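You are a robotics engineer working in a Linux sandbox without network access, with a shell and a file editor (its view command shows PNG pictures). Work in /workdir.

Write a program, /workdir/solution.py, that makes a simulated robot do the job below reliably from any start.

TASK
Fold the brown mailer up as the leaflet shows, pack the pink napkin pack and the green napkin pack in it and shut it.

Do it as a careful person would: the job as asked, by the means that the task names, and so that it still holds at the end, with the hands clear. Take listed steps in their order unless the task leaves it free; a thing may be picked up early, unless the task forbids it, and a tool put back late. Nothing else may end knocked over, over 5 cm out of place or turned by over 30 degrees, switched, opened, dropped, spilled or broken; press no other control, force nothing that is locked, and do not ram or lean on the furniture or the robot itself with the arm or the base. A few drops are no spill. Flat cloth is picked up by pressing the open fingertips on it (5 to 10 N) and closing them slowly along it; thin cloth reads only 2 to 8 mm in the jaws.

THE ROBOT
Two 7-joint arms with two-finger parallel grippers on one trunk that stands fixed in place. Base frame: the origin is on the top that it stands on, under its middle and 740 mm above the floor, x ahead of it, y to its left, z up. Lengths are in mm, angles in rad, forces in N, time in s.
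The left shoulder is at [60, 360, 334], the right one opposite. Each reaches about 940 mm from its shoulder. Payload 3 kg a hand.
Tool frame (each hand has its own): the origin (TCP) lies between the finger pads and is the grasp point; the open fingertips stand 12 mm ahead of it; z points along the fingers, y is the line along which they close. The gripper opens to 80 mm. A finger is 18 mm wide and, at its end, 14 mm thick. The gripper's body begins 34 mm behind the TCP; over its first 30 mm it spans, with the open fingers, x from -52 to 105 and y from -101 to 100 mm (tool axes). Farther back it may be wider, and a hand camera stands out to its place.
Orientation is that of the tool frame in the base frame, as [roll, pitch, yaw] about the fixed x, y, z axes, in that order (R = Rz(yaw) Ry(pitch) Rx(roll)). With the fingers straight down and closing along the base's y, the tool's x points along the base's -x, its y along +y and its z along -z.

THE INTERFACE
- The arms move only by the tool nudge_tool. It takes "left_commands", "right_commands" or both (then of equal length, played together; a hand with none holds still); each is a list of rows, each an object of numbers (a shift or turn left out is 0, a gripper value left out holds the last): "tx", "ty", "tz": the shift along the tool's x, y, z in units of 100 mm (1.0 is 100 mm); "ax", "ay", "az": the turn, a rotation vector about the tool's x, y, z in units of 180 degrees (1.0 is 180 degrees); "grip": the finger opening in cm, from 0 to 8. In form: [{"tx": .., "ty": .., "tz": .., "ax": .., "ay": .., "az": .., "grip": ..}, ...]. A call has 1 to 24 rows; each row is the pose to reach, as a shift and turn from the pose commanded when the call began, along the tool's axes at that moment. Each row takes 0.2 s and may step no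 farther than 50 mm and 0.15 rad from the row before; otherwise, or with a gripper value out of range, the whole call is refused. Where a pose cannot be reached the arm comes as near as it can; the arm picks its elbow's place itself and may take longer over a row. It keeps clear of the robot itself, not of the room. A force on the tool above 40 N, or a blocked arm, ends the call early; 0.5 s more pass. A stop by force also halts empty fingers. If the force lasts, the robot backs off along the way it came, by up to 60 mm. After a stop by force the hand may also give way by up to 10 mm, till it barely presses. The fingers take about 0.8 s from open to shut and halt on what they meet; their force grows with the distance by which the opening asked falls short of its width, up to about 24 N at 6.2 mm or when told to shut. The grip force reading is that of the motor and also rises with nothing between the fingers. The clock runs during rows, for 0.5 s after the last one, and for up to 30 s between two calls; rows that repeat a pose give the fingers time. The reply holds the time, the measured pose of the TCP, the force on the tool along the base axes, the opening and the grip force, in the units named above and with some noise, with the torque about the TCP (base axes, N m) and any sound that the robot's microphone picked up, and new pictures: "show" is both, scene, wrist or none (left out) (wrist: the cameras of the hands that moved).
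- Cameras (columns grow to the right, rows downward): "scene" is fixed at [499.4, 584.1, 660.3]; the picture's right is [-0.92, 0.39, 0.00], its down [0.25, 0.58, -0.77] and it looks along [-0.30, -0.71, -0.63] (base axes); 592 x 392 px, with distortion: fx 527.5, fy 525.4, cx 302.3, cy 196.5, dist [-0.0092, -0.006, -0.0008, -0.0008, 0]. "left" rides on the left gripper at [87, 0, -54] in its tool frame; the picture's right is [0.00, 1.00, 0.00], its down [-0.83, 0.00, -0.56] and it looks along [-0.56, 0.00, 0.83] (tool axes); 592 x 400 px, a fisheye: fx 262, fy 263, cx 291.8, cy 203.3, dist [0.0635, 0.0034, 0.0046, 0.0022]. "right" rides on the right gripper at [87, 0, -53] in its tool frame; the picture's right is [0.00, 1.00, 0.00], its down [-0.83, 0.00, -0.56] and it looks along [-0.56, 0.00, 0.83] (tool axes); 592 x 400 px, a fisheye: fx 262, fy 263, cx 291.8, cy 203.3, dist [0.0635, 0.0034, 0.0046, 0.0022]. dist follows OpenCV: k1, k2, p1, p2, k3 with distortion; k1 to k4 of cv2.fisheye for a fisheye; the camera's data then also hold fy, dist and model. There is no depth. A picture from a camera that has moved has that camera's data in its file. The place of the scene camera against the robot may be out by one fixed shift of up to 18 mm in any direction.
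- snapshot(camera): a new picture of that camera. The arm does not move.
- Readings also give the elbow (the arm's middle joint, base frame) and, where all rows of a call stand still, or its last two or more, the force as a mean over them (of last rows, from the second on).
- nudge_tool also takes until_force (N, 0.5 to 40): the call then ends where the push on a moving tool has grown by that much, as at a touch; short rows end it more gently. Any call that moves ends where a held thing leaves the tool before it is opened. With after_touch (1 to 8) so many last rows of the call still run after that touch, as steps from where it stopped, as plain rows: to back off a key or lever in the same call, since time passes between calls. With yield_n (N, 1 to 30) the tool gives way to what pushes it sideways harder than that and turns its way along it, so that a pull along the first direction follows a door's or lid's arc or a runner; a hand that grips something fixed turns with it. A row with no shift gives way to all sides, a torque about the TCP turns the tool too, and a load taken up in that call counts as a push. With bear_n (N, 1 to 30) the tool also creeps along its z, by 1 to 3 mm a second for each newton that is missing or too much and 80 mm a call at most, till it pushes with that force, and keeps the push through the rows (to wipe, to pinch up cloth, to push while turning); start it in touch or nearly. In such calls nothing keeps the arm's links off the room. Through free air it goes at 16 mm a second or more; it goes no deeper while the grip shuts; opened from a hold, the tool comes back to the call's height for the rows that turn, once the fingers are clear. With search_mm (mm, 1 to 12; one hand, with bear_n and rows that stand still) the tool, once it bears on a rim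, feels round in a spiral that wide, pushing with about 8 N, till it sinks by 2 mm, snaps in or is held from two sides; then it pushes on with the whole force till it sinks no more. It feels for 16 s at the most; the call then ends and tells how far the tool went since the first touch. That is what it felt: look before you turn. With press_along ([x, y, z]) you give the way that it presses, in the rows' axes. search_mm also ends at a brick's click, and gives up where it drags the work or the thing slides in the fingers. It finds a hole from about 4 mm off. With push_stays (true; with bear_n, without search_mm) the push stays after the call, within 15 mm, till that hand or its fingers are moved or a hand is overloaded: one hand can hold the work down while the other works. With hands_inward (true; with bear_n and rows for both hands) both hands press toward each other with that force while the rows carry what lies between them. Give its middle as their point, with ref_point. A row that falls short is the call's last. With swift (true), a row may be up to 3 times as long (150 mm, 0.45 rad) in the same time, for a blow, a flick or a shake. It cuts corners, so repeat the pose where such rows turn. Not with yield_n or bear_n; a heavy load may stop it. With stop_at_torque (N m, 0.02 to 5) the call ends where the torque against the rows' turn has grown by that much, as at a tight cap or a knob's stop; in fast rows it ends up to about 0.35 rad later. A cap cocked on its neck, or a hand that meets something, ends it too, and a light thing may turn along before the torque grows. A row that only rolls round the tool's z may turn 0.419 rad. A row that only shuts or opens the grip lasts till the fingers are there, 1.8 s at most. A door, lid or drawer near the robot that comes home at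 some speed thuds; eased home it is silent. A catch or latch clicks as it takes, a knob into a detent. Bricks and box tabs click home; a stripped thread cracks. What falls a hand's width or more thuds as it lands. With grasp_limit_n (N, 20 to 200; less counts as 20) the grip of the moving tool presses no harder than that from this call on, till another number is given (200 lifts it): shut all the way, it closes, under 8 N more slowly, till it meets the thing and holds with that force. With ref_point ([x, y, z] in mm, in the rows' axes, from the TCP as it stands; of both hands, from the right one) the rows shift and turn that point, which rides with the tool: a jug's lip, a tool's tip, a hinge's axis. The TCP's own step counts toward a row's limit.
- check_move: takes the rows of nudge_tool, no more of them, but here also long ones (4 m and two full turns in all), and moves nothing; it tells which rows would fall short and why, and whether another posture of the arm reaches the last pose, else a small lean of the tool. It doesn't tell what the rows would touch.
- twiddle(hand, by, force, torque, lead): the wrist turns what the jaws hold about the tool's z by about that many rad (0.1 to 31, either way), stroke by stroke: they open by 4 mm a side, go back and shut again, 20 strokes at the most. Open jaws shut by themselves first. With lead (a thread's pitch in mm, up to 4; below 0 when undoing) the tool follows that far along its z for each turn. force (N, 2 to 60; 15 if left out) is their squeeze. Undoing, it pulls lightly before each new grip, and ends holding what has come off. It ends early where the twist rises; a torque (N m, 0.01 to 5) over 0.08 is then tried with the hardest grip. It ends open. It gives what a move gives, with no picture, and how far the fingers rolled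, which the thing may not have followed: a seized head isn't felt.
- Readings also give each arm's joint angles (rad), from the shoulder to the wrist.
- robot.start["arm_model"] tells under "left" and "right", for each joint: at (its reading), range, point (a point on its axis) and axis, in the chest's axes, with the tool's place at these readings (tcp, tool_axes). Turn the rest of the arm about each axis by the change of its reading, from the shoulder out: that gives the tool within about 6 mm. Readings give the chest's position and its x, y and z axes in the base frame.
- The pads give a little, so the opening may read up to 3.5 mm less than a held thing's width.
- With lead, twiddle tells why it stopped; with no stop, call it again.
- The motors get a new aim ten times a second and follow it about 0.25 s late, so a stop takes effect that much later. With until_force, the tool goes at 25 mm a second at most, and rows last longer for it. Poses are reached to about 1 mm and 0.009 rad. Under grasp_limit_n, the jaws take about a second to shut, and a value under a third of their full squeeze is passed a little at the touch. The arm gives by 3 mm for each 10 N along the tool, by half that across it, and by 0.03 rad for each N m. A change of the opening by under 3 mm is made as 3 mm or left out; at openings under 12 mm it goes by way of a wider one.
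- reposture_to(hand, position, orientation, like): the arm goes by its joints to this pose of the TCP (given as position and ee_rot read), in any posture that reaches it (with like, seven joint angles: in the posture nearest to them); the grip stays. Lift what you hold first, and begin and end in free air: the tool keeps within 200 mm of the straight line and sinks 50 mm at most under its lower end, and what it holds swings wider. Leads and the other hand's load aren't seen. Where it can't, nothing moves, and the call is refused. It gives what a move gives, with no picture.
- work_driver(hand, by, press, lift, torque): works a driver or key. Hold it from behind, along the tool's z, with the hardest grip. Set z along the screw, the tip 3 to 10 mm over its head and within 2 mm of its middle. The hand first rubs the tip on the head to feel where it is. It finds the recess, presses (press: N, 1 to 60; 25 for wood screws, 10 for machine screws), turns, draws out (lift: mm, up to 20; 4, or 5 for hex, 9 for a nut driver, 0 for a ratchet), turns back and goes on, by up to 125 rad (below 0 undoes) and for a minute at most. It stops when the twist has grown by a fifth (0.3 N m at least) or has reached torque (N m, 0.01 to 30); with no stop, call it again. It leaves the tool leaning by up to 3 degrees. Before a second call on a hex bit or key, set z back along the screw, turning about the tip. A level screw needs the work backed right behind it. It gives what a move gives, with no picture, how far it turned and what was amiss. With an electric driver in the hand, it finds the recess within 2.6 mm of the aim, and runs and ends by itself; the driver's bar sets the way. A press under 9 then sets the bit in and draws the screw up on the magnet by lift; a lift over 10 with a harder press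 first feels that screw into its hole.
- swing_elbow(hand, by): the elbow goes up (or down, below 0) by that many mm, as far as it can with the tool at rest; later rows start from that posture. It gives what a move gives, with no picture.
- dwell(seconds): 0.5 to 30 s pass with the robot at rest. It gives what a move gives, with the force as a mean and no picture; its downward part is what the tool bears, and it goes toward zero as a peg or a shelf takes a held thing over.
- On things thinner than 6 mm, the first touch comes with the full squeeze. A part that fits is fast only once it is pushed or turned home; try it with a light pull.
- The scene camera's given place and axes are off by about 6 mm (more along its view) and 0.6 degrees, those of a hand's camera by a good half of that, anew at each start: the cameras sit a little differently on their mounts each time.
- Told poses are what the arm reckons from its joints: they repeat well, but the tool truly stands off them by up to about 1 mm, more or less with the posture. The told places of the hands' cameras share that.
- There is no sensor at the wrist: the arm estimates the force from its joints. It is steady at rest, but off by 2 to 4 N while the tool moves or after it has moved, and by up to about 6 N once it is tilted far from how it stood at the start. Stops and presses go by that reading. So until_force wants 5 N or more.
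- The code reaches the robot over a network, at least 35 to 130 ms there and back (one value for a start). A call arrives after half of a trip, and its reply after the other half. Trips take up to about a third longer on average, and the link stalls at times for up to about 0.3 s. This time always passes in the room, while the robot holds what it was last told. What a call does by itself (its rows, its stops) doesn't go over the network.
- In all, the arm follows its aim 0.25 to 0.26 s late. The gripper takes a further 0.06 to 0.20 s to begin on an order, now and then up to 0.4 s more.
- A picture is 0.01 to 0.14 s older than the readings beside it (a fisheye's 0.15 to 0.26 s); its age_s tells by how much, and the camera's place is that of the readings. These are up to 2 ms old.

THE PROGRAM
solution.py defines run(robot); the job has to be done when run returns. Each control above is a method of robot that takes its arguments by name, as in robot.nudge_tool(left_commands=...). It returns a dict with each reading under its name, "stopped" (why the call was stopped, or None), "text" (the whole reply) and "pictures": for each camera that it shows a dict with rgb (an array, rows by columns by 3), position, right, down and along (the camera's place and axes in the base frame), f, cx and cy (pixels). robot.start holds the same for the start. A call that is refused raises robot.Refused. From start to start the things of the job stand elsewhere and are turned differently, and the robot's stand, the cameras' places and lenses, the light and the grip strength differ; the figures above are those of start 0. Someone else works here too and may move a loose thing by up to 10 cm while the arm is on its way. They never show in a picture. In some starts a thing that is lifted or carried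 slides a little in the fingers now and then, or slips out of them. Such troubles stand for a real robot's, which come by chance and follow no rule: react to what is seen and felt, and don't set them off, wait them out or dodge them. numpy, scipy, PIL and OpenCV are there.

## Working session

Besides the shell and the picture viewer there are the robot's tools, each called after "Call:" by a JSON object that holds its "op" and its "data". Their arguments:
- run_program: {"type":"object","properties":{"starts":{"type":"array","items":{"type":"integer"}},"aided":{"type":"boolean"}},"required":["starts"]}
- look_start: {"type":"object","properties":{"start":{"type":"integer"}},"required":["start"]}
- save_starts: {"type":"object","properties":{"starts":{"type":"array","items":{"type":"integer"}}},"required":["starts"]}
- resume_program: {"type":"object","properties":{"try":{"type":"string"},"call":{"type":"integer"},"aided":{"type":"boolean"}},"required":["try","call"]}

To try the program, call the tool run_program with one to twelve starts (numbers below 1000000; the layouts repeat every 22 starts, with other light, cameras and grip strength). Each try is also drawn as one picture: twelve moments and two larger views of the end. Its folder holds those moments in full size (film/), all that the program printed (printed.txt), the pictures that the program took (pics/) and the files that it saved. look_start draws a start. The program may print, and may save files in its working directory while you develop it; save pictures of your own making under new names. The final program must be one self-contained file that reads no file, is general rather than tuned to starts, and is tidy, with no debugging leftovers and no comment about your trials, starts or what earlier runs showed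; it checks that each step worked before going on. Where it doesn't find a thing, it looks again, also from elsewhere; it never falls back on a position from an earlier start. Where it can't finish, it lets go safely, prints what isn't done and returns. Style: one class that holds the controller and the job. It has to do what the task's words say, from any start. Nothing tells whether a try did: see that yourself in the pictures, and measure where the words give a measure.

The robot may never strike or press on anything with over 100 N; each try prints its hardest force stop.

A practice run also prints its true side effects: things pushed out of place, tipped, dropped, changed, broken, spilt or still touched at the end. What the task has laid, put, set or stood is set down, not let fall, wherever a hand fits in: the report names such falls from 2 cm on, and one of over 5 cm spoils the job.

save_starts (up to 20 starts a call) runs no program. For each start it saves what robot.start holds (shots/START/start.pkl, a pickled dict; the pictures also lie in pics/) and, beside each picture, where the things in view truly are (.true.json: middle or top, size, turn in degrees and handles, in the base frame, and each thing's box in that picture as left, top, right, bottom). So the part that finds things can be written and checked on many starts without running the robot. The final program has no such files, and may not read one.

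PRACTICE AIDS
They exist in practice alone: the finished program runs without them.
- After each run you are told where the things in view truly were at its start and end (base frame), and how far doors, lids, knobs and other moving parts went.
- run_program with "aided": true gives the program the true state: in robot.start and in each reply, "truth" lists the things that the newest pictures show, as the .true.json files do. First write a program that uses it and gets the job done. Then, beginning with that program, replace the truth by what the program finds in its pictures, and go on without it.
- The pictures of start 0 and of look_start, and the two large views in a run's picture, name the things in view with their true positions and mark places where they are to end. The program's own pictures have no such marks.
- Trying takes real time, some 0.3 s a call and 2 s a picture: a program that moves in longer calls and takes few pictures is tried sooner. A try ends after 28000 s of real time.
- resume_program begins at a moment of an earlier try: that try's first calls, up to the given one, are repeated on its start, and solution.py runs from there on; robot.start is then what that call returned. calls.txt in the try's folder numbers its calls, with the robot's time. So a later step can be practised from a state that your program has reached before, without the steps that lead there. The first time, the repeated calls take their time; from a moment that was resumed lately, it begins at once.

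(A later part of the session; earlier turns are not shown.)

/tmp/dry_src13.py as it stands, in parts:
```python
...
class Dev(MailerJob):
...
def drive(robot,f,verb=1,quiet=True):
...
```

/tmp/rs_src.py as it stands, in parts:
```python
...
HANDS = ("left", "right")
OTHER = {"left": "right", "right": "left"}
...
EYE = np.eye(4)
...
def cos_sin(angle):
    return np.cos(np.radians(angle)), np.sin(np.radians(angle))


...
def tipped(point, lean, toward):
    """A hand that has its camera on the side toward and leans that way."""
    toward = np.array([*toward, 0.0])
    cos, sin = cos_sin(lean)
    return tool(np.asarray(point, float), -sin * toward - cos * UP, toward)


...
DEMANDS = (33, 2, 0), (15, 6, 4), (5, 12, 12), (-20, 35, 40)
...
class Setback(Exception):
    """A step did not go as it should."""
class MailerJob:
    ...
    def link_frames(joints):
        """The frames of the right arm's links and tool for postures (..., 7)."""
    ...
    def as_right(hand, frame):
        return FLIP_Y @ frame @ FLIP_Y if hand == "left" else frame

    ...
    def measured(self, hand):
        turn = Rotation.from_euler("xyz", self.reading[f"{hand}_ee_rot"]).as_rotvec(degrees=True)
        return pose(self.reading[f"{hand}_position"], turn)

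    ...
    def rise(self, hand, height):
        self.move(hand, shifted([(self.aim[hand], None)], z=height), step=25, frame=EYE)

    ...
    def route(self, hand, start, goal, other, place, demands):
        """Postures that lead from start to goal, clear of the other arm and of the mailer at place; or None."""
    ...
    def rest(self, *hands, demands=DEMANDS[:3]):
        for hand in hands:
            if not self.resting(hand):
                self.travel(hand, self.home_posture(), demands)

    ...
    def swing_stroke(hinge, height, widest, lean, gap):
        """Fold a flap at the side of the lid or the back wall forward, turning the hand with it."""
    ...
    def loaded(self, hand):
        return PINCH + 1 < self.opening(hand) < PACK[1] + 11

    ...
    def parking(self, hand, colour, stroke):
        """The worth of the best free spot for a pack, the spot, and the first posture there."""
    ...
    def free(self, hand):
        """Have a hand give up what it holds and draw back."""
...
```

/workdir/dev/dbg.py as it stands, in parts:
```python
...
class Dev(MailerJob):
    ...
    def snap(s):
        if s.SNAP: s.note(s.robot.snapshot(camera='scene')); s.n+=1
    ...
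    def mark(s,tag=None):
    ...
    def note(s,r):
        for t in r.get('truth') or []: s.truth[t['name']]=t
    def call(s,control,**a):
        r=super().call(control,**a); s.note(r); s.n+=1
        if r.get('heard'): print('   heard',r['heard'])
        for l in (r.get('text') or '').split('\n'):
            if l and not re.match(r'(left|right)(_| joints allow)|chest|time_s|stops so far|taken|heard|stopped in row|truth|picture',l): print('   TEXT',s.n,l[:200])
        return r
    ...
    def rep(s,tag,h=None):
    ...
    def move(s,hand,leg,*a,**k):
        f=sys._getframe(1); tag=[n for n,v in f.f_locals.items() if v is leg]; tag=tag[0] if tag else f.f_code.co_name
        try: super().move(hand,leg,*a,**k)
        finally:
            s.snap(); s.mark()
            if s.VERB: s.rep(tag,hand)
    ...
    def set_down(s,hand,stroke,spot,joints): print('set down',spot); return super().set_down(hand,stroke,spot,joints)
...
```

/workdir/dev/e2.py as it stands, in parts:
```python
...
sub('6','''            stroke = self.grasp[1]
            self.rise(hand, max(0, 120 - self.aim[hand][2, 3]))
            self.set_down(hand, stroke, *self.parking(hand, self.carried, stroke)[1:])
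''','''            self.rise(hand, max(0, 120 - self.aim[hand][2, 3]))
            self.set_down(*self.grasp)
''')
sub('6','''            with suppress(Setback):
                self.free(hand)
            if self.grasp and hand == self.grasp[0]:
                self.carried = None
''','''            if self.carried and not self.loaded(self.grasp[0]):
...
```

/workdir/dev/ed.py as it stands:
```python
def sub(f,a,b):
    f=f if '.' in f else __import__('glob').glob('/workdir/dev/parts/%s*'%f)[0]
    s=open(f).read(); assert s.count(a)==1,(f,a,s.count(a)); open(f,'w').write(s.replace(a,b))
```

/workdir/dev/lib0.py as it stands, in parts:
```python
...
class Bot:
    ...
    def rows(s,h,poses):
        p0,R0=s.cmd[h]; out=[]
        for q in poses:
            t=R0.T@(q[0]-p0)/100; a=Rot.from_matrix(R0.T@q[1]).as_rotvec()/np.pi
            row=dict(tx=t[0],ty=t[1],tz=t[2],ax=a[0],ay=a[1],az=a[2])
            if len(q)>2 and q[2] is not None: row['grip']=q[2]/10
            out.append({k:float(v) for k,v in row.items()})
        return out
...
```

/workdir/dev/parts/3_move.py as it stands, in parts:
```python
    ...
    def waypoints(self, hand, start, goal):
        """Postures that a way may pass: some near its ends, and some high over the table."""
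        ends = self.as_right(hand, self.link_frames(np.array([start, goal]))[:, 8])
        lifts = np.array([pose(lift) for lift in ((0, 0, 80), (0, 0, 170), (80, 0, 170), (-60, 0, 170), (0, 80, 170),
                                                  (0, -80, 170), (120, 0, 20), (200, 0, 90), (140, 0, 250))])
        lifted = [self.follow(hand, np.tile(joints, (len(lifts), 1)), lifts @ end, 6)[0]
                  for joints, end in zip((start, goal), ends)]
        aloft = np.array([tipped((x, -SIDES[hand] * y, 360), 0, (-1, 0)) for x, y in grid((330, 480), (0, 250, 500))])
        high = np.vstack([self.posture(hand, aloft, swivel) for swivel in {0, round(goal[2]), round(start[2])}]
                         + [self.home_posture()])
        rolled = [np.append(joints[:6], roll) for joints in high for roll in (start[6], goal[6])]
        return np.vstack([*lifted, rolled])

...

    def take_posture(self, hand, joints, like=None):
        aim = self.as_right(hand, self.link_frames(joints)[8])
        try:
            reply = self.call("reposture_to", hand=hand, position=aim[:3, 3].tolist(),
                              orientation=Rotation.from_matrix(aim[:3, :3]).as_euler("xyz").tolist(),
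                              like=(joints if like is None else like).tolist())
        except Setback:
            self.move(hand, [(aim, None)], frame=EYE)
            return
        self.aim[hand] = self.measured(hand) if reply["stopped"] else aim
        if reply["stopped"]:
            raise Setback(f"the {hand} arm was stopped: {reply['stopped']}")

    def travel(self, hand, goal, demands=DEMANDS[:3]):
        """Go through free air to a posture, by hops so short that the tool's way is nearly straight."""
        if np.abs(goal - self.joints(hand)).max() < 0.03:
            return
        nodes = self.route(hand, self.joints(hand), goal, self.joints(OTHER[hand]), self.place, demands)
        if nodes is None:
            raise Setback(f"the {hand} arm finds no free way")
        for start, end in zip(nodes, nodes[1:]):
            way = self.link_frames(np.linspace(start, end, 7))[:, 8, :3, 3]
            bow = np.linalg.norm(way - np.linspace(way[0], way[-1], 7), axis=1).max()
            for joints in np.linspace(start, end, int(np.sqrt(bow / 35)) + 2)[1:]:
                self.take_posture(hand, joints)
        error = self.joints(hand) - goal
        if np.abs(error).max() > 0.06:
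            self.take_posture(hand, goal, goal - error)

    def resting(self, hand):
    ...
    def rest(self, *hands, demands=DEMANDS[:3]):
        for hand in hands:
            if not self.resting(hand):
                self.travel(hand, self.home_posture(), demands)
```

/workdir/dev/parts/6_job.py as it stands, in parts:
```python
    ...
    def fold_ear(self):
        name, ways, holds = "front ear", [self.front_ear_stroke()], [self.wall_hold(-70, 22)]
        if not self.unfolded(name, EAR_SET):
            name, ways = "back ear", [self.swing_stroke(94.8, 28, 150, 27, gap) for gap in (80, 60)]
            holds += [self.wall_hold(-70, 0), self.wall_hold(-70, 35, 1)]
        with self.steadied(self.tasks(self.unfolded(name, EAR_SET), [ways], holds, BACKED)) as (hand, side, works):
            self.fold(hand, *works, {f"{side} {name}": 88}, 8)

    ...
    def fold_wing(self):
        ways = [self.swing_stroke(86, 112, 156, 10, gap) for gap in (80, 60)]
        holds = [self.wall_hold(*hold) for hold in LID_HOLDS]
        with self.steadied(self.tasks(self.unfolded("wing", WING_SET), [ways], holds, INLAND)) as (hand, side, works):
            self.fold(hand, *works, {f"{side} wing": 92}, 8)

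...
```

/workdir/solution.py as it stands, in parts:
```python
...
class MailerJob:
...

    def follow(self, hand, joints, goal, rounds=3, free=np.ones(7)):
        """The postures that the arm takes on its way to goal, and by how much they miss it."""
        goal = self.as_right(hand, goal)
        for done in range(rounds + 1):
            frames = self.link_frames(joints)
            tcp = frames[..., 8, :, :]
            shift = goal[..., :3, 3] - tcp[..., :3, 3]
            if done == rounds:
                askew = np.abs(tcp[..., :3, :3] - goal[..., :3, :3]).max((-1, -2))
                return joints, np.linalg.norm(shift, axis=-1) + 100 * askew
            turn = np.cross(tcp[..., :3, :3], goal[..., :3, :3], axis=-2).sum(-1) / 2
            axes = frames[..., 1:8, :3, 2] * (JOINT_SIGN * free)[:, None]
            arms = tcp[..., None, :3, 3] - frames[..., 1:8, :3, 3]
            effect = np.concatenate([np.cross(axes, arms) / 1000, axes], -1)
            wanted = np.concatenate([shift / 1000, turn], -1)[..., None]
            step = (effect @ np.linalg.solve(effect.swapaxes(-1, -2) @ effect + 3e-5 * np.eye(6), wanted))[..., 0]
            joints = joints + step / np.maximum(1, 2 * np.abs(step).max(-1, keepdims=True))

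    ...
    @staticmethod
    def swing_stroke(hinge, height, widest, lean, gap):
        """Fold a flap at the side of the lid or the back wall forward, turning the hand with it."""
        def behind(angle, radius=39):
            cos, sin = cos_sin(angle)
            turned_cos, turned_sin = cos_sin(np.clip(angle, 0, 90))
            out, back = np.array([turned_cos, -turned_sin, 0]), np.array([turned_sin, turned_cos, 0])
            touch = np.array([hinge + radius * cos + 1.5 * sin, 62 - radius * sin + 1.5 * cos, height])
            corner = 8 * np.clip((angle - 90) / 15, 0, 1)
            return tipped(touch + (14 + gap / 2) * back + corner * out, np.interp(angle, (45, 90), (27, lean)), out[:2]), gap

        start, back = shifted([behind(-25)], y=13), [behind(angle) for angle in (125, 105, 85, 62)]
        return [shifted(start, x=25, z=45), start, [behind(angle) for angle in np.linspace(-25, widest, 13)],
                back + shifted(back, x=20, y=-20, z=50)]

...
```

```bash
cd /workdir/dev; tail -c +28001 parts/6_job.py; cat x8.py; cat mk.sh; cat dbg.py
```

```text
lf.shut_lid)
        self.rest(*HANDS)
def run(robot):
    Dev.GUARD=False; drive(robot,lambda j:j.run())
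#!/bin/bash
cd /workdir/dev; cat parts/*.py dbg.py $1 > ../solution.py
python3 - $2 $3 >> ../solution.py <<'P'
import sys,pickle,glob,base64,zlib
st=None
if len(sys.argv)>2:
    L=pickle.load(open(glob.glob('/workdir/runs/%s/state.pkl'%(sys.argv[1] if '_' in sys.argv[1] else sys.argv[1]+'_*'))[0],'rb')); st=[r['state'] for r in L if r['state']['n']==int(sys.argv[2])][-1]
print('STATE=%r'%(st and base64.b64encode(zlib.compress(pickle.dumps(st)))))
P


import re, pickle, glob, time, copy, sys, traceback
np.set_printoptions(precision=1, suppress=True, linewidth=200)
TNAME={n:'brown mailer '+n.replace('tuck','tuck flap').replace('wing','lid wing') for n in PANELS if n!='base'}
def short(n): return ''.join(w[0] for w in n.split())+('d' if n=='lid' else '')
class Dev(MailerJob):
    VERB=0; GUARD=True; SNAP=False
    def snap(s):
        if s.SNAP: s.note(s.robot.snapshot(camera='scene')); s.n+=1
    def __init__(s,robot):
        super().__init__(robot); s.mock=type(robot).__name__=='Mock'; s.truth={}; s.log=[]; s.note(robot.start); s.n=0; s.saved=[]
        if s.mock:
            for h in HANDS: T=np.eye(4); T[:3,3],T[:3,:3]=robot.cmd[h]; s.aim[h]=T
            if getattr(robot,'state',None): s.__dict__.update(robot.state)
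        elif robot.start['time_s']>0:
            import base64,zlib
            s.__dict__.update(pickle.loads(zlib.decompress(base64.b64decode(STATE)))); s.note(robot.start); print('state at',s.n,[round(distance(s.aim[h],s.measured(h))[0]) for h in HANDS])
    def mark(s,tag=None):
        if tag: print('== %s: call %d t%.0f cpu%.0f'%(tag,s.n,s.reading['time_s'],time.process_time()))
        c=s.__dict__.pop('_c',None)
        if c is None or c[0] is not s.clutter: c=[s.clutter,np.clip(s.clutter,-400,400).astype(np.int16)]
        d=copy.deepcopy({k:v for k,v in s.__dict__.items() if k not in('robot','reading','log','mock','saved','clutter','debug','blank_rings','boxes','boxes_for','VERB','GUARD','SNAP')}); d['clutter']=c[1]; s._c=c
        if s.mock:
            if tag: s.robot.dump('/workdir/dev/ck/%s.pkl'%tag.split()[0],d)
            return
        s.log.append(dict(state=d,reading={k:v for k,v in s.reading.items() if k not in('pictures','arm_model','text','truth')}))
    def flush(s):
        if not s.mock: pickle.dump(s.log,open('state.pkl','wb')); pickle.dump(s.saved,open('shots.pkl','wb'))
    def note(s,r):
        for t in r.get('truth') or []: s.truth[t['name']]=t
    def call(s,control,**a):
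        r=super().call(control,**a); s.note(r); s.n+=1
        if r.get('heard'): print('   heard',r['heard'])
        for l in (r.get('text') or '').split('\n'):
            if l and not re.match(r'(left|right)(_| joints allow)|chest|time_s|stops so far|taken|heard|stopped in row|truth|picture',l): print('   TEXT',s.n,l[:200])
        return r
    def true_place(s): m=s.truth['brown mailer']; return np.array([*m['centre'][:2],m['yaw']],float)
    def true_pack(s,c): m=s.truth.get(c+' napkin pack'); return m and np.array([*m['centre'][:2],m['yaw']],float)
    def true_angles(s): return {n:s.truth[t]['now'] for n,t in TNAME.items() if t in s.truth}
    def off(s,place=None):
        place=s.place if place is None else place; p=s.true_place(); return np.append(lying(place)[:2,:2].T@(p-place)[:2],wrap(p[2]-place[2]))
    def rep(s,tag,h=None):
        if s.place is None: return
        o='%d %s'%(s.n,tag); M=lying(s.place)
        if 'brown mailer' in s.truth:
            A=s.true_angles(); ch={n:v for n,v in A.items() if abs(v-getattr(s,'shown',{}).get(n,0))>1.4}; s.shown={**getattr(s,'shown',{}),**ch}
            o+=' M%+.0f%+.0f%+.0f'%tuple(s.off())+(' tilt%d'%s.truth['brown mailer']['tilt'] if s.truth['brown mailer']['tilt'] else '')+' '+' '.join('%s=%.0f'%(short(n),v) for n,v in ch.items())
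        if h: o+=' |%s F%.0f,%.0f,%.0f w%.1f'%(h[0],*(M[:3,:3].T@s.reading[h+'_contact_force']),s.opening(h)); e=distance(s.aim[h],s.measured(h)); o+=' e%.0f'%e[0] if e[0]>1.5 else ''
        if s.mock and s.VERB>1: o+=' '+str(s.robot.touched()).replace("'",'')
        print(o)
    def move(s,hand,leg,*a,**k):
        f=sys._getframe(1); tag=[n for n,v in f.f_locals.items() if v is leg]; tag=tag[0] if tag else f.f_code.co_name
        try: super().move(hand,leg,*a,**k)
        finally:
            s.snap(); s.mark()
            if s.VERB: s.rep(tag,hand)
    def opening(s,h): w=super().opening(h); return max(w,1) if s.mock else w
    def wait(s,t): super().wait(t); s.mark()
    def take_posture(s,hand,joints,like=None):
        super().take_posture(hand,joints,like); s.snap(); s.SNAP and s.rep('posture',hand); s.mark(); e=np.abs(s.joints(hand)-joints).max()
        if e>.15: print('   posture',hand,'off %.2f'%e,like is not None)
    def hauls(s,goal):
        r=super().hauls(goal)
        for hand,_,q,route in r: print('haul',hand,route[0],route[8],route[-1])
        if not r: print('no haul to',goal)
        return r
    def drag(s,shift): print('drag',shift); return super().drag(shift)
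    def prepare(s,tasks):
        t0=time.process_time(); t,c=super().prepare(tasks); print('prepared',t.hand,'side',t.side,s.place,'hold',[i for i,h in enumerate(t.holds) if h is c[0][0]],'cpu%.0f'%(time.process_time()-t0),'gap %.0f'%s.plan(lying(s.place)[None],t)[0][0]); return t,c
    def pick(s,hand,colour,stroke,joints): print('pick',hand,colour,s.packs[colour],joints,'lean %.0f'%np.degrees(np.arccos(-stroke[0][0][0][2,2]))); return super().pick(hand,colour,stroke,joints)
    def set_down(s,hand,stroke,spot,joints): print('set down',spot); return super().set_down(hand,stroke,spot,joints)
    def until(s,done,what,*a,**k):
        s.mark(what); super().until(done,what,*a,**k)
class Guarded(Dev):
    def shoot(s,hand):
        shot=super().shoot(hand); f=sys._getframe(1); tags=[]
        while f and len(tags)<4:
            if f.f_code.co_name[0]!='<' and f.f_code.co_name not in tags: tags.append(f.f_code.co_name)
            f=f.f_back
        pic={k:v for k,v in shot.items() if k not in('kind','rgb','frame')}; pic['png']=cv2.imencode('.png',shot['rgb'].astype(np.uint8))[1]
        s.mark(); s.saved.append(dict(tags=tags,n=s.n,hand=hand,pic=pic,state=s.log[-1]['state'],tool=s.measured(hand),joints={k:s.joints(k) for k in HANDS})); return shot
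    def check(s,tag):
        if 'brown mailer' not in s.truth: print(tag,s.place,' '.join('%s=%.0f'%(short(n),v) for n,v in s.angles.items() if abs(v)>2)); return
        e=s.off(); A=s.true_angles(); d={n:s.angles[n]-v for n,v in A.items()}
        bad=np.hypot(*e[:2])>3 or abs(e[2])>1.5 or max(map(abs,d.values()))>8
        print('%d %s %s err'%(s.n,tag,s.place),e,' '.join('%s=%.0f%+.0f'%(short(n),A[n],v) for n,v in d.items() if abs(v)>2.5),'BAD'*int(bad))
        if bad and s.GUARD: s.place=s.true_place(); s.angles.update(A); s.seen_angles=dict(s.angles)
    def survey(s):
        if s.place is not None: return
        super().survey(); s.check('survey'); print('table',s.table.round(3).tolist()); s.mark()
    def match_mailer(s,shots):
        r=super().match_mailer(shots); s.bad=getattr(s,'bad',[])+[round(float(r[0]),3)]; return r
    def find_mailer(s):
        s.bad=[]
        try: super().find_mailer()
        except Setback as e:
            if not(s.GUARD and s.truth): raise
            print('FIND FAILED',e)
        s.check('find%s'%s.bad); s.mark()
    def match_pack(s,shots,colour):
        p=super().match_pack(shots,colour); t=s.true_pack(colour)
        if p is None or t is None: print('  %d pack'%s.n,colour,p,t); return p
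        e=p-t; e[2]=wrap(2*e[2])/2; print('  %d pack'%s.n,colour,p,'err',e,'z',s.truth[colour+' napkin pack']['centre'][2],'tilt',s.truth[colour+' napkin pack'].get('tilt')); return p
    def match_load(s,hand,held):
        r=super().match_load(hand,held); t=s.truth.get(s.carried+' napkin pack'); c=carry(r,np.array([[0,0,8.]]))[0]
        print('  %d load'%s.n,c,'taken',carry(held,np.array([[0,0,8.]]))[0],'turn %.0f'%distance(r,held)[1],'true',t and (carry(np.linalg.inv(s.measured(hand)),np.array([t['centre']]))[0],t.get('tilt'))); return r
    def glance(s,hand):
        try: super().glance(hand)
        finally: r=s.debug; print('  %d glance'%s.n,r[0]-s.place,'%.3f %.3f'%r[1:],'true',s.true_place()-s.place if s.truth else '')
class Blind(Dev):
    TAB={0:(396,-736),3:(298,-446),8:(298,-444),13:(395,-640),14:(347,-793),15:(394,-742),17:(444,-640),5:(396,-640),19:(646,-443),20:(640,-846)}
    def shoot(s,hand): return None
    def glance(s,hand): pass
    def survey(s):
        if s.place is not None: return
        for hand in HANDS: s.rise(hand, max(0, TALLEST + 72 - s.aim[hand][2, 3]))
        s.rest(*HANDS)
        if not getattr(s,'NOTOUR',0): s.tour(*OVERVIEWS, ((190, 0), -50, 30, 520), ((190, 0), 50, 30, 520))
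        s.place=s.true_place(); lay=s.robot.lay; e=s.robot.edge; y=s.TAB.get(lay,(0,np.clip(-643+1.1*s.place[1],-846,-444)))[1]
        s.table=np.array([(1,0,e),(-1,0,738-e),(0,1,y+1286),(0,-1,-y)],float)
        x0,y0={19:(363,-122),20:(378,-521)}.get(lay,(-330,-210)); u=((MAP[...,0]>x0)&(MAP[...,0]<x0+193)&(MAP[...,1]>y0)&(MAP[...,1]<y0+420)).astype(np.uint8)
        s.clutter=CELL*(cv2.distanceTransform(1-u,cv2.DIST_L2,5).clip(0,999)-cv2.distanceTransform(u,cv2.DIST_L2,5))
        for c in COLOURS: s.packs[c]=s.true_pack(c)
    def match_mailer(s,shots): return 0,s.true_place(),{**s.angles,**s.true_angles()}
    def match_pack(s,shots,colour): return s.true_pack(colour)
    def match_load(s,hand,held): return held
def Job(robot): return (Blind if type(robot).__name__=='Mock' else Guarded)(robot)
class Tee:
    """prints go to log.txt; only lines that start with ! are shown"""
    def __init__(s): s.f=open('log.txt','w'); s.o=sys.stdout; s.b=''
    def write(s,t):
        s.f.write(t); s.f.flush(); s.b+=t
        while '\n' in s.b:
            l,s.b=s.b.split('\n',1)
            if l.startswith(('Setback','NOT DONE','== end','Traceback')): s.o.write(l[:130]+'\n')
    def flush(s): pass
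def drive(robot,f,verb=1,quiet=True):
    import contextlib
    with contextlib.redirect_stdout(Tee() if quiet and type(robot).__name__!='Mock' else sys.stdout):
        j=Job(robot); j.VERB=verb
        try: f(j)
        except Setback as e: print('NOT DONE',e)
        except Exception: traceback.print_exc(file=sys.stdout)
        finally: j.mark('end'); j.flush()
```

```bash
cd /workdir/dev; cat t29.py; cat ed.py; cat rs.py; cat dryjob.py; cat dry.py; cat dryall.sh; cat drysum.sh; ls /workdir/runs | tail -15
```

```text
from rs import *
import sys
J=MailerJob
def swing(hinge, height, widest, lean, gap, L=27, R=39):
    def behind(angle):
        radius=np.interp(angle,(60,90),(R,39))
        cos, sin = cos_sin(angle)
        turned_cos, turned_sin = cos_sin(np.clip(angle, 0, 90))
        out, back = np.array([turned_cos, -turned_sin, 0]), np.array([turned_sin, turned_cos, 0])
        touch = np.array([hinge + radius * cos + 1.5 * sin, 62 - radius * sin + 1.5 * cos, height])
        corner = 8 * np.clip((angle - 90) / 15, 0, 1)
        return tipped(touch + (14 + gap / 2) * back + corner * out, np.interp(angle, (45, 90), (L, lean)), out[:2]), gap
    return [behind(a) for a in range(-25,151,12)]
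for run,n,hand in (('061_start46',464,'left'),('061_start54',293,'right'),('061_start57',350,'left'),('061_start62',253,'right'),('061_start67',294,'left')):
    j=job(run,n); side=1 if hand=='left' else -1; M=lying(j.place)
    A=dict(j.angles); A['back wall']=86; P=j.outlines(A,6); pts=carry(M,np.vstack([P[k] for k in ('left wing','right wing','lid','tuck')]))
    print(run,j.place,j.joints(hand))
    for gap,L,R in ((60,27,39),(80,27,39),(80,34,39),(80,34,44)):
        q=j.joints(hand); o=[]
        for aim,_ in mirrored([swing(94.8,28,150,27,gap,L,R)],side)[0]:
            q=j.follow(hand,q,M@aim,5)[0]; g=j.ball_gaps(j.balls(hand,q),pts,BALL_RADIUS,np.zeros(len(pts))).min(1); o.append('%d:%.0f'%(g.argmin(),g.min()))
        print('  ',gap,L,R,*o)
def sub(f,a,b):
    f=f if '.' in f else __import__('glob').glob('/workdir/dev/parts/%s*'%f)[0]
    s=open(f).read(); assert s.count(a)==1,(f,a,s.count(a)); open(f,'w').write(s.replace(a,b))
# real state: job(run, call) gives a MailerJob as it stood then
import sys,glob,pickle,numpy as np,time
src=''.join(open(f).read() for f in sorted(glob.glob('/workdir/dev/parts/*.py'))); open('/tmp/rs_src.py','w').write(src); exec(compile(src,'/tmp/rs_src.py','exec'),globals())
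np.set_printoptions(precision=1,suppress=True,linewidth=200)
LOGS={}
def job(run,call):
    if run not in LOGS: LOGS[run]=pickle.load(open('/workdir/runs/%s/state.pkl'%run,'rb'))
    r=[r for r in LOGS[run] if r['state']['n']<=call][-1]
    class R: start=r['reading']; Refused=ZeroDivisionError
    import copy
    j=MailerJob(R); j.__dict__.update(copy.deepcopy(r['state'])); j.clutter=j.clutter.astype(float); return j

class Dry(Blind):
    def rep(s,*a): pass
    def opening(s,h):
        g=s.robot.grip[h]; return 51 if s.carried and s.loadedh==h and g==48 else 3 if g==0 else g
    def pick(s,hand,*a): s.loadedh=hand; return super().pick(hand,*a)
    def call(s,control,**a):
        if s.place is not None: s.robot.put(s.place,s.angles)
        s.robot.mute=sys._getframe(3).f_code.co_name in('haul','fold','shut_lid')
        r=super().call(control,**a); s.clicks+=2; return r
    def match_mailer(s,shots): return 0,s.place+np.random.randn(3)*(1,1,.4),dict(s.angles)
    def match_pack(s,shots,colour):
        if colour in s.packed: return np.array([*carry(lying(s.place),np.array([[*s.packed[colour],0]]))[0,:2],0])
        p=s.packs[colour].copy()
        if np.array_equal(p,s.place): p[:2]=carry(lying(s.place),np.array([[-30 if s.packed else 30,5,0.]]))[0,:2]
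        return p
    def survey(s):
        super().survey(); 
        for c in COLOURS:
            s.packs[c][2]+=s.yaw
    def mark(s,tag=None):
        if tag: print('== %s: call %d t%.0f cpu%.0f'%(tag,s.n,s.reading['time_s'],time.process_time()))
        if tag and tag!='end': pickle.dump((dict(s.robot.q),dict(s.robot.cmd),dict(s.robot.grip),{k:v for k,v in s.__dict__.items() if k not in('robot','reading','log','until')}),open('/tmp/dry%d_%s.pkl'%(s.robot.lay,''.join(w[0] for w in tag.split())),'wb'))
    def move(s,hand,leg,*a,**k): return MailerJob.move(s,hand,leg,*a,**k)
def load(robot,tag):
    j=Dry(robot); robot.q,robot.cmd,robot.grip,d=pickle.load(open('/tmp/dry%d_%s.pkl'%(robot.lay,tag),'rb')); j.__dict__.update(d)
    robot.advance(None,robot.cmd); [robot.links(h) for h in HANDS]; j.reading.update(robot.reply(None)); return j
def dry(robot,args):
    np.random.seed(0); opt=dict(a.split('=') for a in args)
    j=load(robot,opt['from']) if 'from' in opt else Dry(robot); j.yaw=float(opt.get('yaw',0))
    if 'to' in opt:
        u=j.until
        def until(done,what,*a,**k):
            if opt['to'] in what: j.mark(what); raise Setback('(stop)')
            u(done,what,*a,**k)
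        j.until=until
    try: j.run()
    except Setback as e: print('NOT DONE',e)
    j.mark('end')
"""kinematics-only run: python3 dry.py START [verb]"""
import sys,time,numpy as np,mujoco,pickle
from mock import *
from mock import Mock as M0
class Mock(M0):
    def advance(s,A,B,T=.2,until=None,f0=None):
        for h in B:
            F=fk(h,s.q[h])[8]; s.d.joint(h).qpos=[*F[:3,3]/1000,*quat(F[:3,:3])]; s.aim(h,F[:3,3],F[:3,:3])
            for k in (1,-1): s.d.joint(f'{h}_f{k}').qpos=s.grip[h]/2000
        s.d.time+=T; mujoco.mj_kinematics(s.m,s.d)
    def idle(s,T): s.d.time+=T
    def clear(s):
        s.d.ncon=0; super().clear()
        s.log={k:v for k,v in s.log.items() if not(k.split('|')[-1] in PAN and (s.mute or v>0))}
    mute=False
    def force(s,h): return np.zeros(3)
    def put(s,place,angles):
        d=s.d; d.joint('base').qpos=[place[0]/1000,place[1]/1000,.0015,*quat(Rot.from_euler('z',place[2],degrees=True).as_matrix())]
        for n,a in angles.items():
            if n!='base': d.qpos[s.adr[s.names.index(n.replace('tuck','tuck flap').replace('wing','lid wing'))]]=np.radians(a)
    def dump(s,*a): pass
if __name__=='__main__':
    t=time.time(); st=int(sys.argv[1]); r=Mock(st,warn=6); ns={}
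    import glob
    src=''.join(open(f).read() for f in sorted(glob.glob('/workdir/dev/parts/*.py')))+open('/workdir/dev/dbg.py').read()+open('/workdir/dev/dryjob.py').read()
    open('/tmp/dry_src%d.py'%st,'w').write(src)
    exec(compile(src,'/tmp/dry_src%d.py'%st,'exec'),ns); ns['dry'](r,sys.argv[2:]); print('real %.0f'%(time.time()-t))
#!/bin/bash
# dryall.sh "layouts" [opts]
L=$1; shift
for l in $L; do echo $l; done | xargs -P 2 -I{} sh -c "OMP_NUM_THREADS=1 OPENBLAS_NUM_THREADS=1 timeout 1500 python3 -u /workdir/dev/dry.py {} $* > /tmp/d{}.txt 2>&1"
#!/bin/bash
for l in $1; do echo "#$l hauls $(grep -c ^haul /tmp/d$l.txt) drags $(grep -c ^drag /tmp/d$l.txt) picks $(grep -c ^pick /tmp/d$l.txt) gaps $(grep ^prepared /tmp/d$l.txt | awk '{printf "%s ",$NF}') $(grep '== end' /tmp/d$l.txt | cut -c8-)"; grep -h "Setback\|NOT DONE\|Error\|!!" /tmp/d$l.txt | cut -c1-130 | awk '!s[$0]++' | head -${2:-4}; done
058_start1
059_start1
060_start1
061_start46
061_start50
061_start53
061_start54
061_start56
061_start57
061_start58
061_start60
061_start62
061_start65
061_start67
061_start77
```

```bash
cd /workdir/dev; python3 - <<'P'
from ed import sub
sub('5','''    def swing_stroke(hinge, height, widest, lean, gap):
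        """Fold a flap at the side of the lid or the back wall forward, turning the hand with it."""
        def behind(angle, radius=39):
            cos, sin = cos_sin(angle)
''','''    def swing_stroke(hinge, reach, height, widest, leans, gap):
        """Fold a flap at the side of the lid or the back wall forward, turning the hand with it."""
        def behind(angle):
            radius = np.interp(angle, (60, 90), (reach, 39))
            cos, sin = cos_sin(angle)
''')
sub('5','''            return tipped(touch + (14 + gap / 2) * back + corner * out, np.interp(angle, (45, 90), (27, lean)), out[:2]), gap
''','''            lean = np.interp(angle, (45, 90), leans)
            return tipped(touch + (14 + gap / 2) * back + corner * out, lean, out[:2]), gap
''')
sub('6','''[self.swing_stroke(94.8, 28, 150, 27, gap) for gap in (80, 60)]''','''[self.swing_stroke(94.8, 44, 28, 150, (34, 27), 80)]''')
sub('6','''[self.swing_stroke(86, 112, 156, 10, gap) for gap in (80, 60)]''','''[self.swing_stroke(86, 39, 112, 156, (27, 10), gap) for gap in (80, 60)]''')
sub('dbg.py','''        r=super().call(control,**a); s.note(r); s.n+=1
''','''        try: r=super().call(control,**a)
        except Setback as e: print('   REFUSED',s.n,str(e)[:300]); raise
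        s.note(r); s.n+=1
''')
P
grep -n "" /workdir/runs/061_start53/log.txt | sed -n 1,60p | cut -c1-200; sed -n 60,80p /workdir/runs/061_start53/calls.txt | cut -c1-250
```

```text
1:  38 pack pink [ 199.8 -283.1   25.7] err [-0.2  0.9  0.7] z 8.0 tilt 0
2:  38 pack green [263.1 356.6 143.3] err [ 3.1 -0.4  2.3] z 8.0 tilt 0
3:38 survey [160.5  61.9  90.9] err [ 0.1 -0.5  0.1]  
4:table [[-1.0, 0.0, 392.0], [0.0, -1.0, 602.0], [1.0, 0.0, 348.0], [0.0, 1.0, 698.0]]
5:== laying the green pack aside: call 38 t54 cpu4
6:pick left green [263.1 356.6 143.3] [ 0.9 -0.3 -0.7  3.  -0.5  0.9 -3.2] lean 25
7:44 above M+0-0+0  |l F1,-1,1 w80.0
8:  46 pack green [257.6 356.8 141.4] err [-2.4 -0.2  0.4] z 8.0 tilt 0
9:47 pick M+0-0+0  |l F1,1,2 w80.0
10:48 down M+0-0+0  |l F-0,0,2 w80.0
11:49 pick M+0-0+0  |l F-1,1,2 w50.5
12:50 pick M+0-0+0  |l F1,0,1 w50.5
13:set down [280. 620. 270.]
14:53 set_down M+0-0+0  |l F-0,-0,2 w50.5
15:54 set_down M+0-0+0  |l F0,1,2 w50.5
16:55 set_down M+0-0+0  |l F-1,0,1 w79.5
17:56 above M+0-0+0  |l F-1,0,-0 w79.5
18:  58 pack green [280.8 619.2  90. ] err [ 0.8 -1.8  0. ] z 8.0 tilt 0
19:== laying the pink pack aside: call 58 t94 cpu6
20:pick left pink [ 199.8 -283.1   25.7] [0.6 0.7 0.7 1.9 0.  0.7 1.6] lean 25
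21:62 above M+0-0+0  |l F-0,-0,0 w79.5
22:  64 pack pink [ 198.5 -284.8   25.7] err [-1.5 -0.8  0.7] z 8.0 tilt 0
23:65 pick M+0-0+0  |l F-1,0,0 w79.5
24:66 down M+0-0+0  |l F-1,0,3 w79.5
25:67 pick M+0-0+0  |l F-1,0,3 w50.8
26:68 pick M+0-0+0  |l F-1,1,-1 w50.8
27:set down [ 280. -340.   90.]
28:   TEXT 69 left hand out of reach, approached as far as the arm can: row 8 (row 8: the arm would meet the other arm; short by 6.0 mm and 0.105 rad)
29:69 take_posture M+0-0+0  |l F-0,2,-1 w50.8
30:Setback (laying the pink pack aside): the left hand fell short of its aim.
31:   TEXT 70 left hand out of reach, approached as far as the arm can: row 1 (row 1: the arm would meet the other arm; short by 10.0 mm and 0.0 rad)
32:70 rise M+0-0+0  |l F-0,-0,-0 w50.8
33:   TEXT 71 left hand out of reach, approached as far as the arm can: row 1 (row 1: the arm would meet the other arm; short by 10.0 mm and 0.0 rad)
34:71 rise M+0-0+0  |l F-0,-0,-0 w50.8
35:   TEXT 72 left hand out of reach, approached as far as the arm can: row 1 (row 1: the arm would meet the other arm; short by 10.0 mm and 0.0 rad)
36:72 rise M+0-0+0  |l F-0,-0,-0 w50.8
37:  80 pack pink None [149. 751.   0.]
38:  99 pack pink [310. 192.   0.] err [ 160. -558.    0.] z 319.0 tilt 28
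39:107 find[0.002] [160.6  62.1  90.9] err [-0.1 -0.4  0.1]  
40:pick left pink [310. 192.   0.] [ 1.  -0.1 -0.6  3.  -0.2  0.3 -2.4] lean 0
41:   heard thud, thud
42:110 above M-0-0+0  |l F-1,0,1 w79.8
43:  112 pack pink None [626. 157. -30.]
44:Setback (laying the pink pack aside): the pink pack is not where it was.
45:113 free M-0-0+0  |l F-1,-1,0 w79.8
46:114 rise M-0-0+0  |l F-1,-1,0 w79.8
47:  122 pack pink None [626. 157. -30.]
48:  140 pack pink None [626. 157. -30.]
49:  160 pack pink None [626. 157. -30.]
50:Setback (looking): the pink pack is not to be seen.
51:  168 pack pink None [626. 157. -30.]
52:  186 pack pink None [626. 157. -30.]
53:  206 pack pink None [626. 157. -30.]
54:NOT DONE the pink pack is not to be seen
55:== end: call 206 t324 cpu13
60 103.3 s reposture_to
61 106.0 s reposture_to
62 106.8 s nudge_tool
63 107.9 s dwell
64 108.0 s snapshot
65 109.6 s nudge_tool
66 111.2 s nudge_tool
67 113.7 s nudge_tool
68 115.5 s nudge_tool
69 117.7 s nudge_tool
70 118.5 s nudge_tool
71 119.3 s nudge_tool
72 120.0 s nudge_tool
73 122.1 s reposture_to
74 124.8 s reposture_to
75 126.7 s reposture_to
76 129.3 s reposture_to
77 131.5 s reposture_to
78 133.4 s reposture_to
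79 134.5 s dwell
80 134.5 s snapshot
```

```bash
cd /workdir/dev; cat > x11.py <<'P'
def run(robot):
    def f(j):
        hand,stroke,place,joints=j.grasp
        w,spot,q=j.parking(hand,j.carried,stroke); print(spot,q,j.joints(hand),j.joints(OTHER[hand]))
        nodes=j.route(hand,j.joints(hand),q,j.joints(OTHER[hand]),j.place,DEMANDS[:3]); print(nodes.round(2))
        def tp(hand,joints):
            aim = j.as_right(hand, j.link_frames(joints)[8])
            try:
                j.call("reposture_to", hand=hand, position=aim[:3, 3].tolist(), orientation=Rotation.from_matrix(aim[:3, :3]).as_euler("xyz").tolist(), like=joints.tolist())
                print('ok',joints,j.joints(hand)); return True
            except Setback as e: print('no',joints,e); return False
        a,b=nodes[:2]
        if not tp(hand,b):
            for k in np.linspace(a,b,4)[1:]:
                if not tp(hand,k): break
    Dev.GUARD=False; drive(robot,f,quiet=False)
P
./mk.sh x11.py 061_start53 68
```

```text
(no output)
```

Call:
{"op": "resume_program", "data": {"try": "061_start53", "call": 68, "aided": true}}

```text
start 53: the program ran to its end; ended at 124 s after 4 calls; force stops 0; side effects: pink pack is still touched; picture: runs/062_start53/film.png
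truly, at the start (base frame, mm): brown mailer middle [161.0, 62.0, 2.0], turned 91.0 degrees; pink napkin pack middle [200.0, -284.0, 8.0], turned 25.0 degrees; brown mailer inside top [157.0, 62.0, 3.0], turned 91.0 degrees; green napkin pack middle [260.0, 357.0, 8.0], turned -39.0 degrees; brown mailer left front ear middle [249.0, -58.0, 2.0], turned to -0.0 degrees (shut 90.0, open 0.0); brown mailer front wall middle [249.0, 63.0, 2.0], turned to 0.0 degrees (shut 90.0, open 0.0)
truly, at the end (base frame, mm): brown mailer middle [161.0, 62.0, 2.0], turned 91.0 degrees; pink napkin pack middle [280.0, -339.0, 97.0], turned 90.0 degrees; green napkin pack middle [280.0, 621.0, 8.0], turned 90.0 degrees; brown mailer left inner wall middle [163.0, -131.0, 2.0], turned to 0.0 degrees (shut 90.0, open 0.0); brown mailer left wall top middle [163.0, -98.0, 2.0], turned to 0.0 degrees (shut 90.0, open 0.0); brown mailer left front ear middle [249.0, -58.0, 2.0], turned to -0.0 degrees (shut 90.0, open 0.0); brown mailer left outer wall middle [162.0, -66.0, 2.0], turned to -0.0 degrees (shut 90.0, open 0.0); brown mailer front wall middle [249.0, 63.0, 2.0], turned to 0.0 degrees (shut 90.0, open 0.0); brown mailer left lid wing middle [-15.0, -48.0, 2.0], turned to 0.0 degrees (shut 90.0, open 0.0)
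truly, parts that move: brown mailer left front ear turns from 90 (shut) to 0 (open) degrees: -0 at the start, -0 to -0 on the way, -0 at the end; brown mailer front wall turns from 90 (shut) to 0 (open) degrees: 0 at the start, 0 to 0 on the way, 0 at the end; brown mailer right inner wall turns from 90 (shut) to 0 (open) degrees: 0 at the start, 0 to 0 on the way, 0 at the end; brown mailer right front ear turns from 90 (shut) to 0 (open) degrees: -0 at the start, -0 to -0 on the way, -0 at the end; brown mailer right wall top turns from 90 (shut) to 0 (open) degrees: 0 at the start, 0 to 0 on the way, 0 at the end; brown mailer right outer wall turns from 90 (shut) to 0 (open) degrees: -0 at the start, -0 to -0 on the way, -0 at the end; brown mailer right back ear turns from 90 (shut) to 0 (open) degrees: 0 at the start, 0 to 0 on the way, 0 at the end; brown mailer left inner wall turns from 90 (shut) to 0 (open) degrees: 0 at the start, 0 to 0 on the way, 0 at the end
state at 68 [0, 0]
[ 280. -340.   90.] [ 0.5  0.9  0.7  1.8 -0.9  0.3 -2.9] [0.6 0.7 0.6 1.9 0.  0.7 1.6] [-1.2 -0.4 -0.   2.5 -0.   1.1 -1.3]
[[ 0.6  0.7  0.7  1.9  0.   0.7  1.6]
 [ 0.6  0.8  0.7  1.8 -0.9  0.3 -2.9]]
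   REFUSED 68 reposture_to was refused: it found no way there; nothing moved
no [ 0.5  0.9  0.7  1.8 -0.9  0.3 -2.9] reposture_to was refused: it found no way there; nothing moved
ok [ 0.6  0.8  0.7  1.8 -0.3  0.5  0.1] [ 0.6  0.8  0.7  1.8 -0.3  0.5  0.1]
ok [ 0.6  0.8  0.7  1.8 -0.6  0.4 -1.4] [ 0.6  0.8  0.7  1.8 -0.6  0.4 -1.4]
ok [ 0.5  0.9  0.7  1.8 -0.9  0.3 -2.9] [ 0.6  0.8  0.7  1.8 -0.9  0.3 -2.9]
== end: call 71 t124 cpu1
```

```bash
cd /workdir/dev; python3 - <<'P'
from ed import sub
sub('3','''    def take_posture(self, hand, joints, like=None):
        aim = self.as_right(hand, self.link_frames(joints)[8])
        try:
            reply = self.call("reposture_to", hand=hand, position=aim[:3, 3].tolist(),
                              orientation=Rotation.from_matrix(aim[:3, :3]).as_euler("xyz").tolist(),
                              like=(joints if like is None else like).tolist())
        except Setback:
            self.move(hand, [(aim, None)], frame=EYE)
            return
        self.aim[hand] = self.measured(hand) if reply["stopped"] else aim
        if reply["stopped"]:
            raise Setback(f"the {hand} arm was stopped: {reply['stopped']}")
''','''    def hop(self, hand, joints, like):
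        """Have an arm go by its joints to the tool pose of a posture; tells whether it agreed to."""
        aim = self.tool_pose(hand, joints)
        try:
            reply = self.call("reposture_to", hand=hand, position=aim[:3, 3].tolist(), like=like.tolist(),
                              orientation=Rotation.from_matrix(aim[:3, :3]).as_euler("xyz").tolist())
        except Setback:
            return False
        if reply["stopped"]:
            self.aim = {each: self.measured(each) for each in HANDS}
            raise Setback(f"the {hand} arm was stopped: {reply['stopped']}")
        self.aim[hand] = aim
        return True

    def take_posture(self, hand, joints):
        """Go to a posture in one hop, else in short ones, else by rows."""
        if not self.hop(hand, joints, joints):
            start = self.joints(hand)
            for part in np.linspace(start, joints, int(np.abs(joints - start).max() / 0.7) + 2)[1:]:
                if not self.hop(hand, part, part):
                    self.move(hand, [(self.tool_pose(hand, part), None)], frame=EYE)
''')
sub('3','''            self.take_posture(hand, goal, goal - error)
''','''            self.hop(hand, goal, goal - error)
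''')
sub('3','''        ends = self.as_right(hand, self.link_frames(np.array([start, goal]))[:, 8])
''','''        ends = self.tool_pose(hand, np.array([start, goal]))
''')
sub('3','''            way = self.link_frames(np.linspace(start, end, 7))[:, 8, :3, 3]
''','''            way = self.tool_pose(hand, np.linspace(start, end, 7))[:, :3, 3]
''')
sub('2','''    def follow(self, hand''','''    def tool_pose(self, hand, joints):
        return self.as_right(hand, self.link_frames(joints)[..., 8, :, :])

    def follow(self, hand''')
sub('dbg.py','''    def take_posture(s,hand,joints,like=None):
        super().take_posture(hand,joints,like); s.snap(); s.SNAP and s.rep('posture',hand); s.mark(); e=np.abs(s.joints(hand)-joints).max()
        if e>.15: print('   posture',hand,'off %.2f'%e,like is not None)
''','''    def hop(s,hand,joints,like):
        r=super().hop(hand,joints,like); s.snap(); s.SNAP and s.rep('posture',hand); s.mark(); e=np.abs(s.joints(hand)-joints).max()
        if e>.15: print('   posture',hand,'off %.2f'%e,like is not joints)
        return r
''')
sub('6','''            self.rise(hand, max(0, 120 - self.aim[hand][2, 3]))
            self.set_down(*self.grasp)
''','''            with suppress(Setback):
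                self.rise(hand, max(0, 120 - self.aim[hand][2, 3]))
            self.set_down(*self.grasp)
''')
sub('6','''        for hand in hands:
            if self.carried and not self.loaded(self.grasp[0]):
                self.carried = None
            for _ in range(3):
                with suppress(Setback):
                    self.free(hand)
                    break
            with suppress(Setback):
                self.rest(hand)
        for demands, hand in itertools.product((DEMANDS[:3], DEMANDS), hands):
            with suppress(Setback):
                self.rest(hand, demands=demands)
''','''        for demands, hand in itertools.product((DEMANDS[:3], DEMANDS[:3], DEMANDS, DEMANDS), hands):
            for _ in range(3):
                if self.carried and not self.loaded(self.grasp[0]):
                    self.carried = None
                with suppress(Setback):
                    self.free(hand)
                    break
            with suppress(Setback):
                self.rest(hand, demands=demands)
        if self.carried:
            raise Setback(f"the {self.carried} pack cannot be laid down")
''')
P
grep -v "^[0-9]* [a-z_]* M" /workdir/runs/061_start60/log.txt | cut -c1-170 | awk '/rolling the side/{f=1} f' | head -120
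```

```text
== rolling the side walls: call 362 t775 cpu93
haul left [273.4  -1.9 154.9] [229.2 -70.9 147.4] [ 185.  -140.   139.9]
  365 glance [-1.1  0.8  0.3] 0.001 0.001 true [-0.4  0.9  0.1]
374 find[0.0] [ 184.5 -142.   140. ] err [ 0.3 -1.1 -0. ] lfe=79+9 lbe=86+4 rfe=81+7 rbe=87+3 BAD
prepared right side left [ 184.5 -142.   140. ] hold [2] cpu12 gap 28
  378 glance [-0.3 -0.  -0.2] 0.000 0.000 true [ 0.5  1.  -0. ]
   posture left off 0.16 False
397 find[0.0] [ 182.1 -143.1  139.5] err [ 0.8 -0.7  0.5] lfe=85+3 lbe=86+4 rfe=81+7 rbe=87+3 
haul left [ 182.1 -143.1  139.5] [221.1 -81.5 199.5] [260.  -20.  259.5]
  400 glance [-1.4  1.3  0.6] 0.001 0.001 true [-0.1  1.1  0.5]
410 find[0.0] [ 261.9  -20.4 -100.6] err [-0.1 -1.9  0.6] lfe=85+3 lbe=86+4 rfe=81+7 rbe=87+3 
prepared left side left [ 261.9  -20.4 -100.6] hold [3] cpu25 gap 10
  419 glance [ 0.   0.6 -0.6] 0.000 0.000 true [-1.9  0.4  0.6]
   heard click, click
449 find[0.0] [ 262.2  -21.5 -101.2] err [1.5 0.1 0.2] rfe=81+7 rbe=86+3 
haul right [ 262.2  -21.5 -101.2] [231.1  39.3 -26.2] [200.  100.   48.8]
  452 glance [-1.8  1.3 -0.3] 0.004 0.000 true [-0.2 -1.5  0.2]
464 find[0.0] [198.9 102.3  48.1] err [ 0.5 -2.5  0.9] fw=90-5 rfe=81+7 rbe=86+3 
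prepared left side right [198.9 102.3  48.1] hold [1] cpu5 gap 24
  469 glance [1.4 1.7 0.1] 0.015 0.014 true [ 2.1 -1.3  0.9]
488 find[0.0] [197.3 103.9  47.6] err [ 1.2 -2.6  0.4] fw=90-5 rbe=87+3 
haul right [197.3 103.9  47.6] [213.7  91.9  -4.9] [230.   80.  -57.4]
  495 glance [ 1.1 -1.6 -0.5] 0.005 0.000 true [ 2.7 -0.9  0.4]
510 find[0.0] [230.   80.6 -58.1] err [ 1.4 -0.8  1.1] rfe=85+3 rbe=87+3 
haul left [230.   80.6 -58.1] [ 257.5  -19.7 -170.6] [ 185.    60.  -283.1]
haul right [185.   60.   76.9] [242.5  70.    9.4] [200.   80.  -58.1]
  519 glance [ 1.7 -2.9  0.2] 0.009 0.004 true [ 0.  -1.6  1.1]
  536 glance [-0.1  2.1 -0.8] 0.004 0.002 true [-0.   3.   0.1]
550 find[0.0] [200.3  78.9 -58.6] err [ 2.  -0.5  0.6] rfe=85+3 rbe=87+3 
no haul to [245.   20.  -73.6]
Setback (rolling the side walls): there is no place where the arms can do the next step.
558 find[0.0] [201.5  78.2 -58.5] err [ 0.7 -1.   0.5] low=90+3 rfe=85+3 rbe=87+3 
prepared right side right [201.5  78.2 -58.5] hold [3] cpu27 gap 3
  566 glance [-0.5 -0.   0.1] 0.001 0.001 true [-0.5 -1.2  0.5]
   heard click, click
Setback (looking): the left arm finds no free way.
603 find[0.0] [199.1  81.  -59.2] err [ 0.8 -0.6  0.2] low=90+3 
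== packing the pink pack: call 603 t1451 cpu418
prepared left side None [199.1  81.  -59.2] hold [] cpu0 gap 14
pick left pink [221.3 660.1  90.1] [-1.1 -0.  -0.   2.9  0.   0.3 -2.7] lean 0
   posture left off 0.22 False
   posture left off 0.16 True
  610 pack pink [221.3 659.1  90.2] err [ 0.3 -1.9  0.2] z 8.0 tilt 0
  621 load [-20.9   0.    8.7] taken [-22.   0.   8.] turn 2 true (array([-20.1,   0.1,   8.1]), 0)
  623 glance [-0.2  0.1  0.2] 0.001 0.000 true [-0.1 -1.   0.2]
  632 pack pink [226.7  60.6  29.4] err [ 2.7 -0.4 -1.6] z 11.0 tilt 0
635 find[0.0] [206.   85.  -59.2] err [ 1.2 -1.9  0.2] low=90+3 
== packing the green pack: call 635 t1507 cpu420
pick left green [164.4 529.6  15.6] [-0.7 -0.   0.   2.8 -0.3  1.1 -0.2] lean 42
   posture left off 0.33 False
  642 pack green [163.1 528.7  17.2] err [-0.9 -1.3  0.2] z 8.0 tilt 0
set down [220. 660. 300.]
  653 pack green [220.  660.5 118.9] err [-0.   1.5 -1.1] z 8.0 tilt 0
658 find[0.0] [205.7  84.5 -59.1] err [ 0.9 -1.3  0.1] low=90+3 
no haul to [215.   40.  -59.1]
no haul to [ 215.    20.  -164.1]
no haul to [ 200.     0.  -179.1]
no haul to [ 215.   -20.  -149.1]
no haul to [ 215.    40.  -194.1]
no haul to [215.   20.  -74.1]
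no haul to [ 200.    60.  -209.1]
no haul to [ 215.    20.  -209.1]
Setback (packing the green pack): there is no place where the arms can do the next step.
  664 pack green None [220. 659. -60.]
  681 pack green [222.1 659.  120.2] err [ 2.1 -0.   0.2] z 8.0 tilt 0
684 find[0.0] [205.1  86.  -59.1] err [ 2.5 -1.6  0.1] low=90+3 
no haul to [215.   40.  -59.1]
no haul to [ 215.    20.  -164.1]
no haul to [ 200.     0.  -179.1]
no haul to [ 215.   -20.  -149.1]
no haul to [ 215.    40.  -194.1]
no haul to [215.   20.  -74.1]
no haul to [ 200.    60.  -209.1]
no haul to [ 215.    20.  -209.1]
Setback (packing the green pack): there is no place where the arms can do the next step.
  690 pack green [222.9 657.  119.9] err [ 2.9 -2.  -0.1] z 8.0 tilt 0
695 find[0.0] [206.   85.2 -59.2] err [ 1.4 -1.9  0.2] low=90+3 
no haul to [215.   40.  -59.2]
no haul to [ 215.    20.  -164.2]
no haul to [ 200.     0.  -179.2]
no haul to [ 215.   -20.  -149.2]
no haul to [ 215.    40.  -194.2]
no haul to [215.   20.  -74.2]
no haul to [ 200.    60.  -209.2]
no haul to [ 215.    20.  -209.2]
Setback (packing the green pack): there is no place where the arms can do the next step.
  701 pack green None [220. 659. -60.]
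  718 pack green [222.  658.9 119.4] err [ 2.  -0.1 -0.6] z 8.0 tilt 0
721 find[0.0] [204.9  85.6 -59. ] err [ 2.3 -1.2  0. ] low=90+3 
no haul to [215.  40. -59.]
no haul to [ 215.   20. -164.]
no haul to [ 200.    0. -179.]
no haul to [ 215.  -20. -149.]
no haul to [ 215.   40. -194.]
no haul to [215.  20. -74.]
no haul to [ 200.   60. -209.]
no haul to [ 215.   20. -209.]
Setback (packing the green pack): there is no place where the arms can do the next step.
  727 pack green [221.8 656.6 121.8] err [ 1.8 -2.4  1.8] z 8.0 tilt 0
732 find[0.0] [205.9  84.7 -59.1] err [ 1.1 -1.6  0.1] low=90+3 
no haul to [215.   40.  -59.1]
no haul to [ 215.    20.  -164.1]
no haul to [ 200.     0.  -179.1]
no haul to [ 215.   -20.  -149.1]
no haul to [ 215.    40.  -194.1]
no haul to [215.   20.  -74.1]
no haul to [ 200.    60.  -209.1]
no haul to [ 215.    20.  -209.1]
Setback (packing the green pack): there is no place where the arms can do the next step.
  738 pack green None [220. 659. -60.]
  755 pack green [222.2 658.9 119.9] err [ 2.2 -0.1 -0.1] z 8.0 tilt 0
758 find[0.0] [205.2  85.8 -59. ] err [ 2.3 -1.6  0. ] row=90+3 
NOT DONE packing the green pack did not work
== end: call 758 t1827 cpu1265
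```

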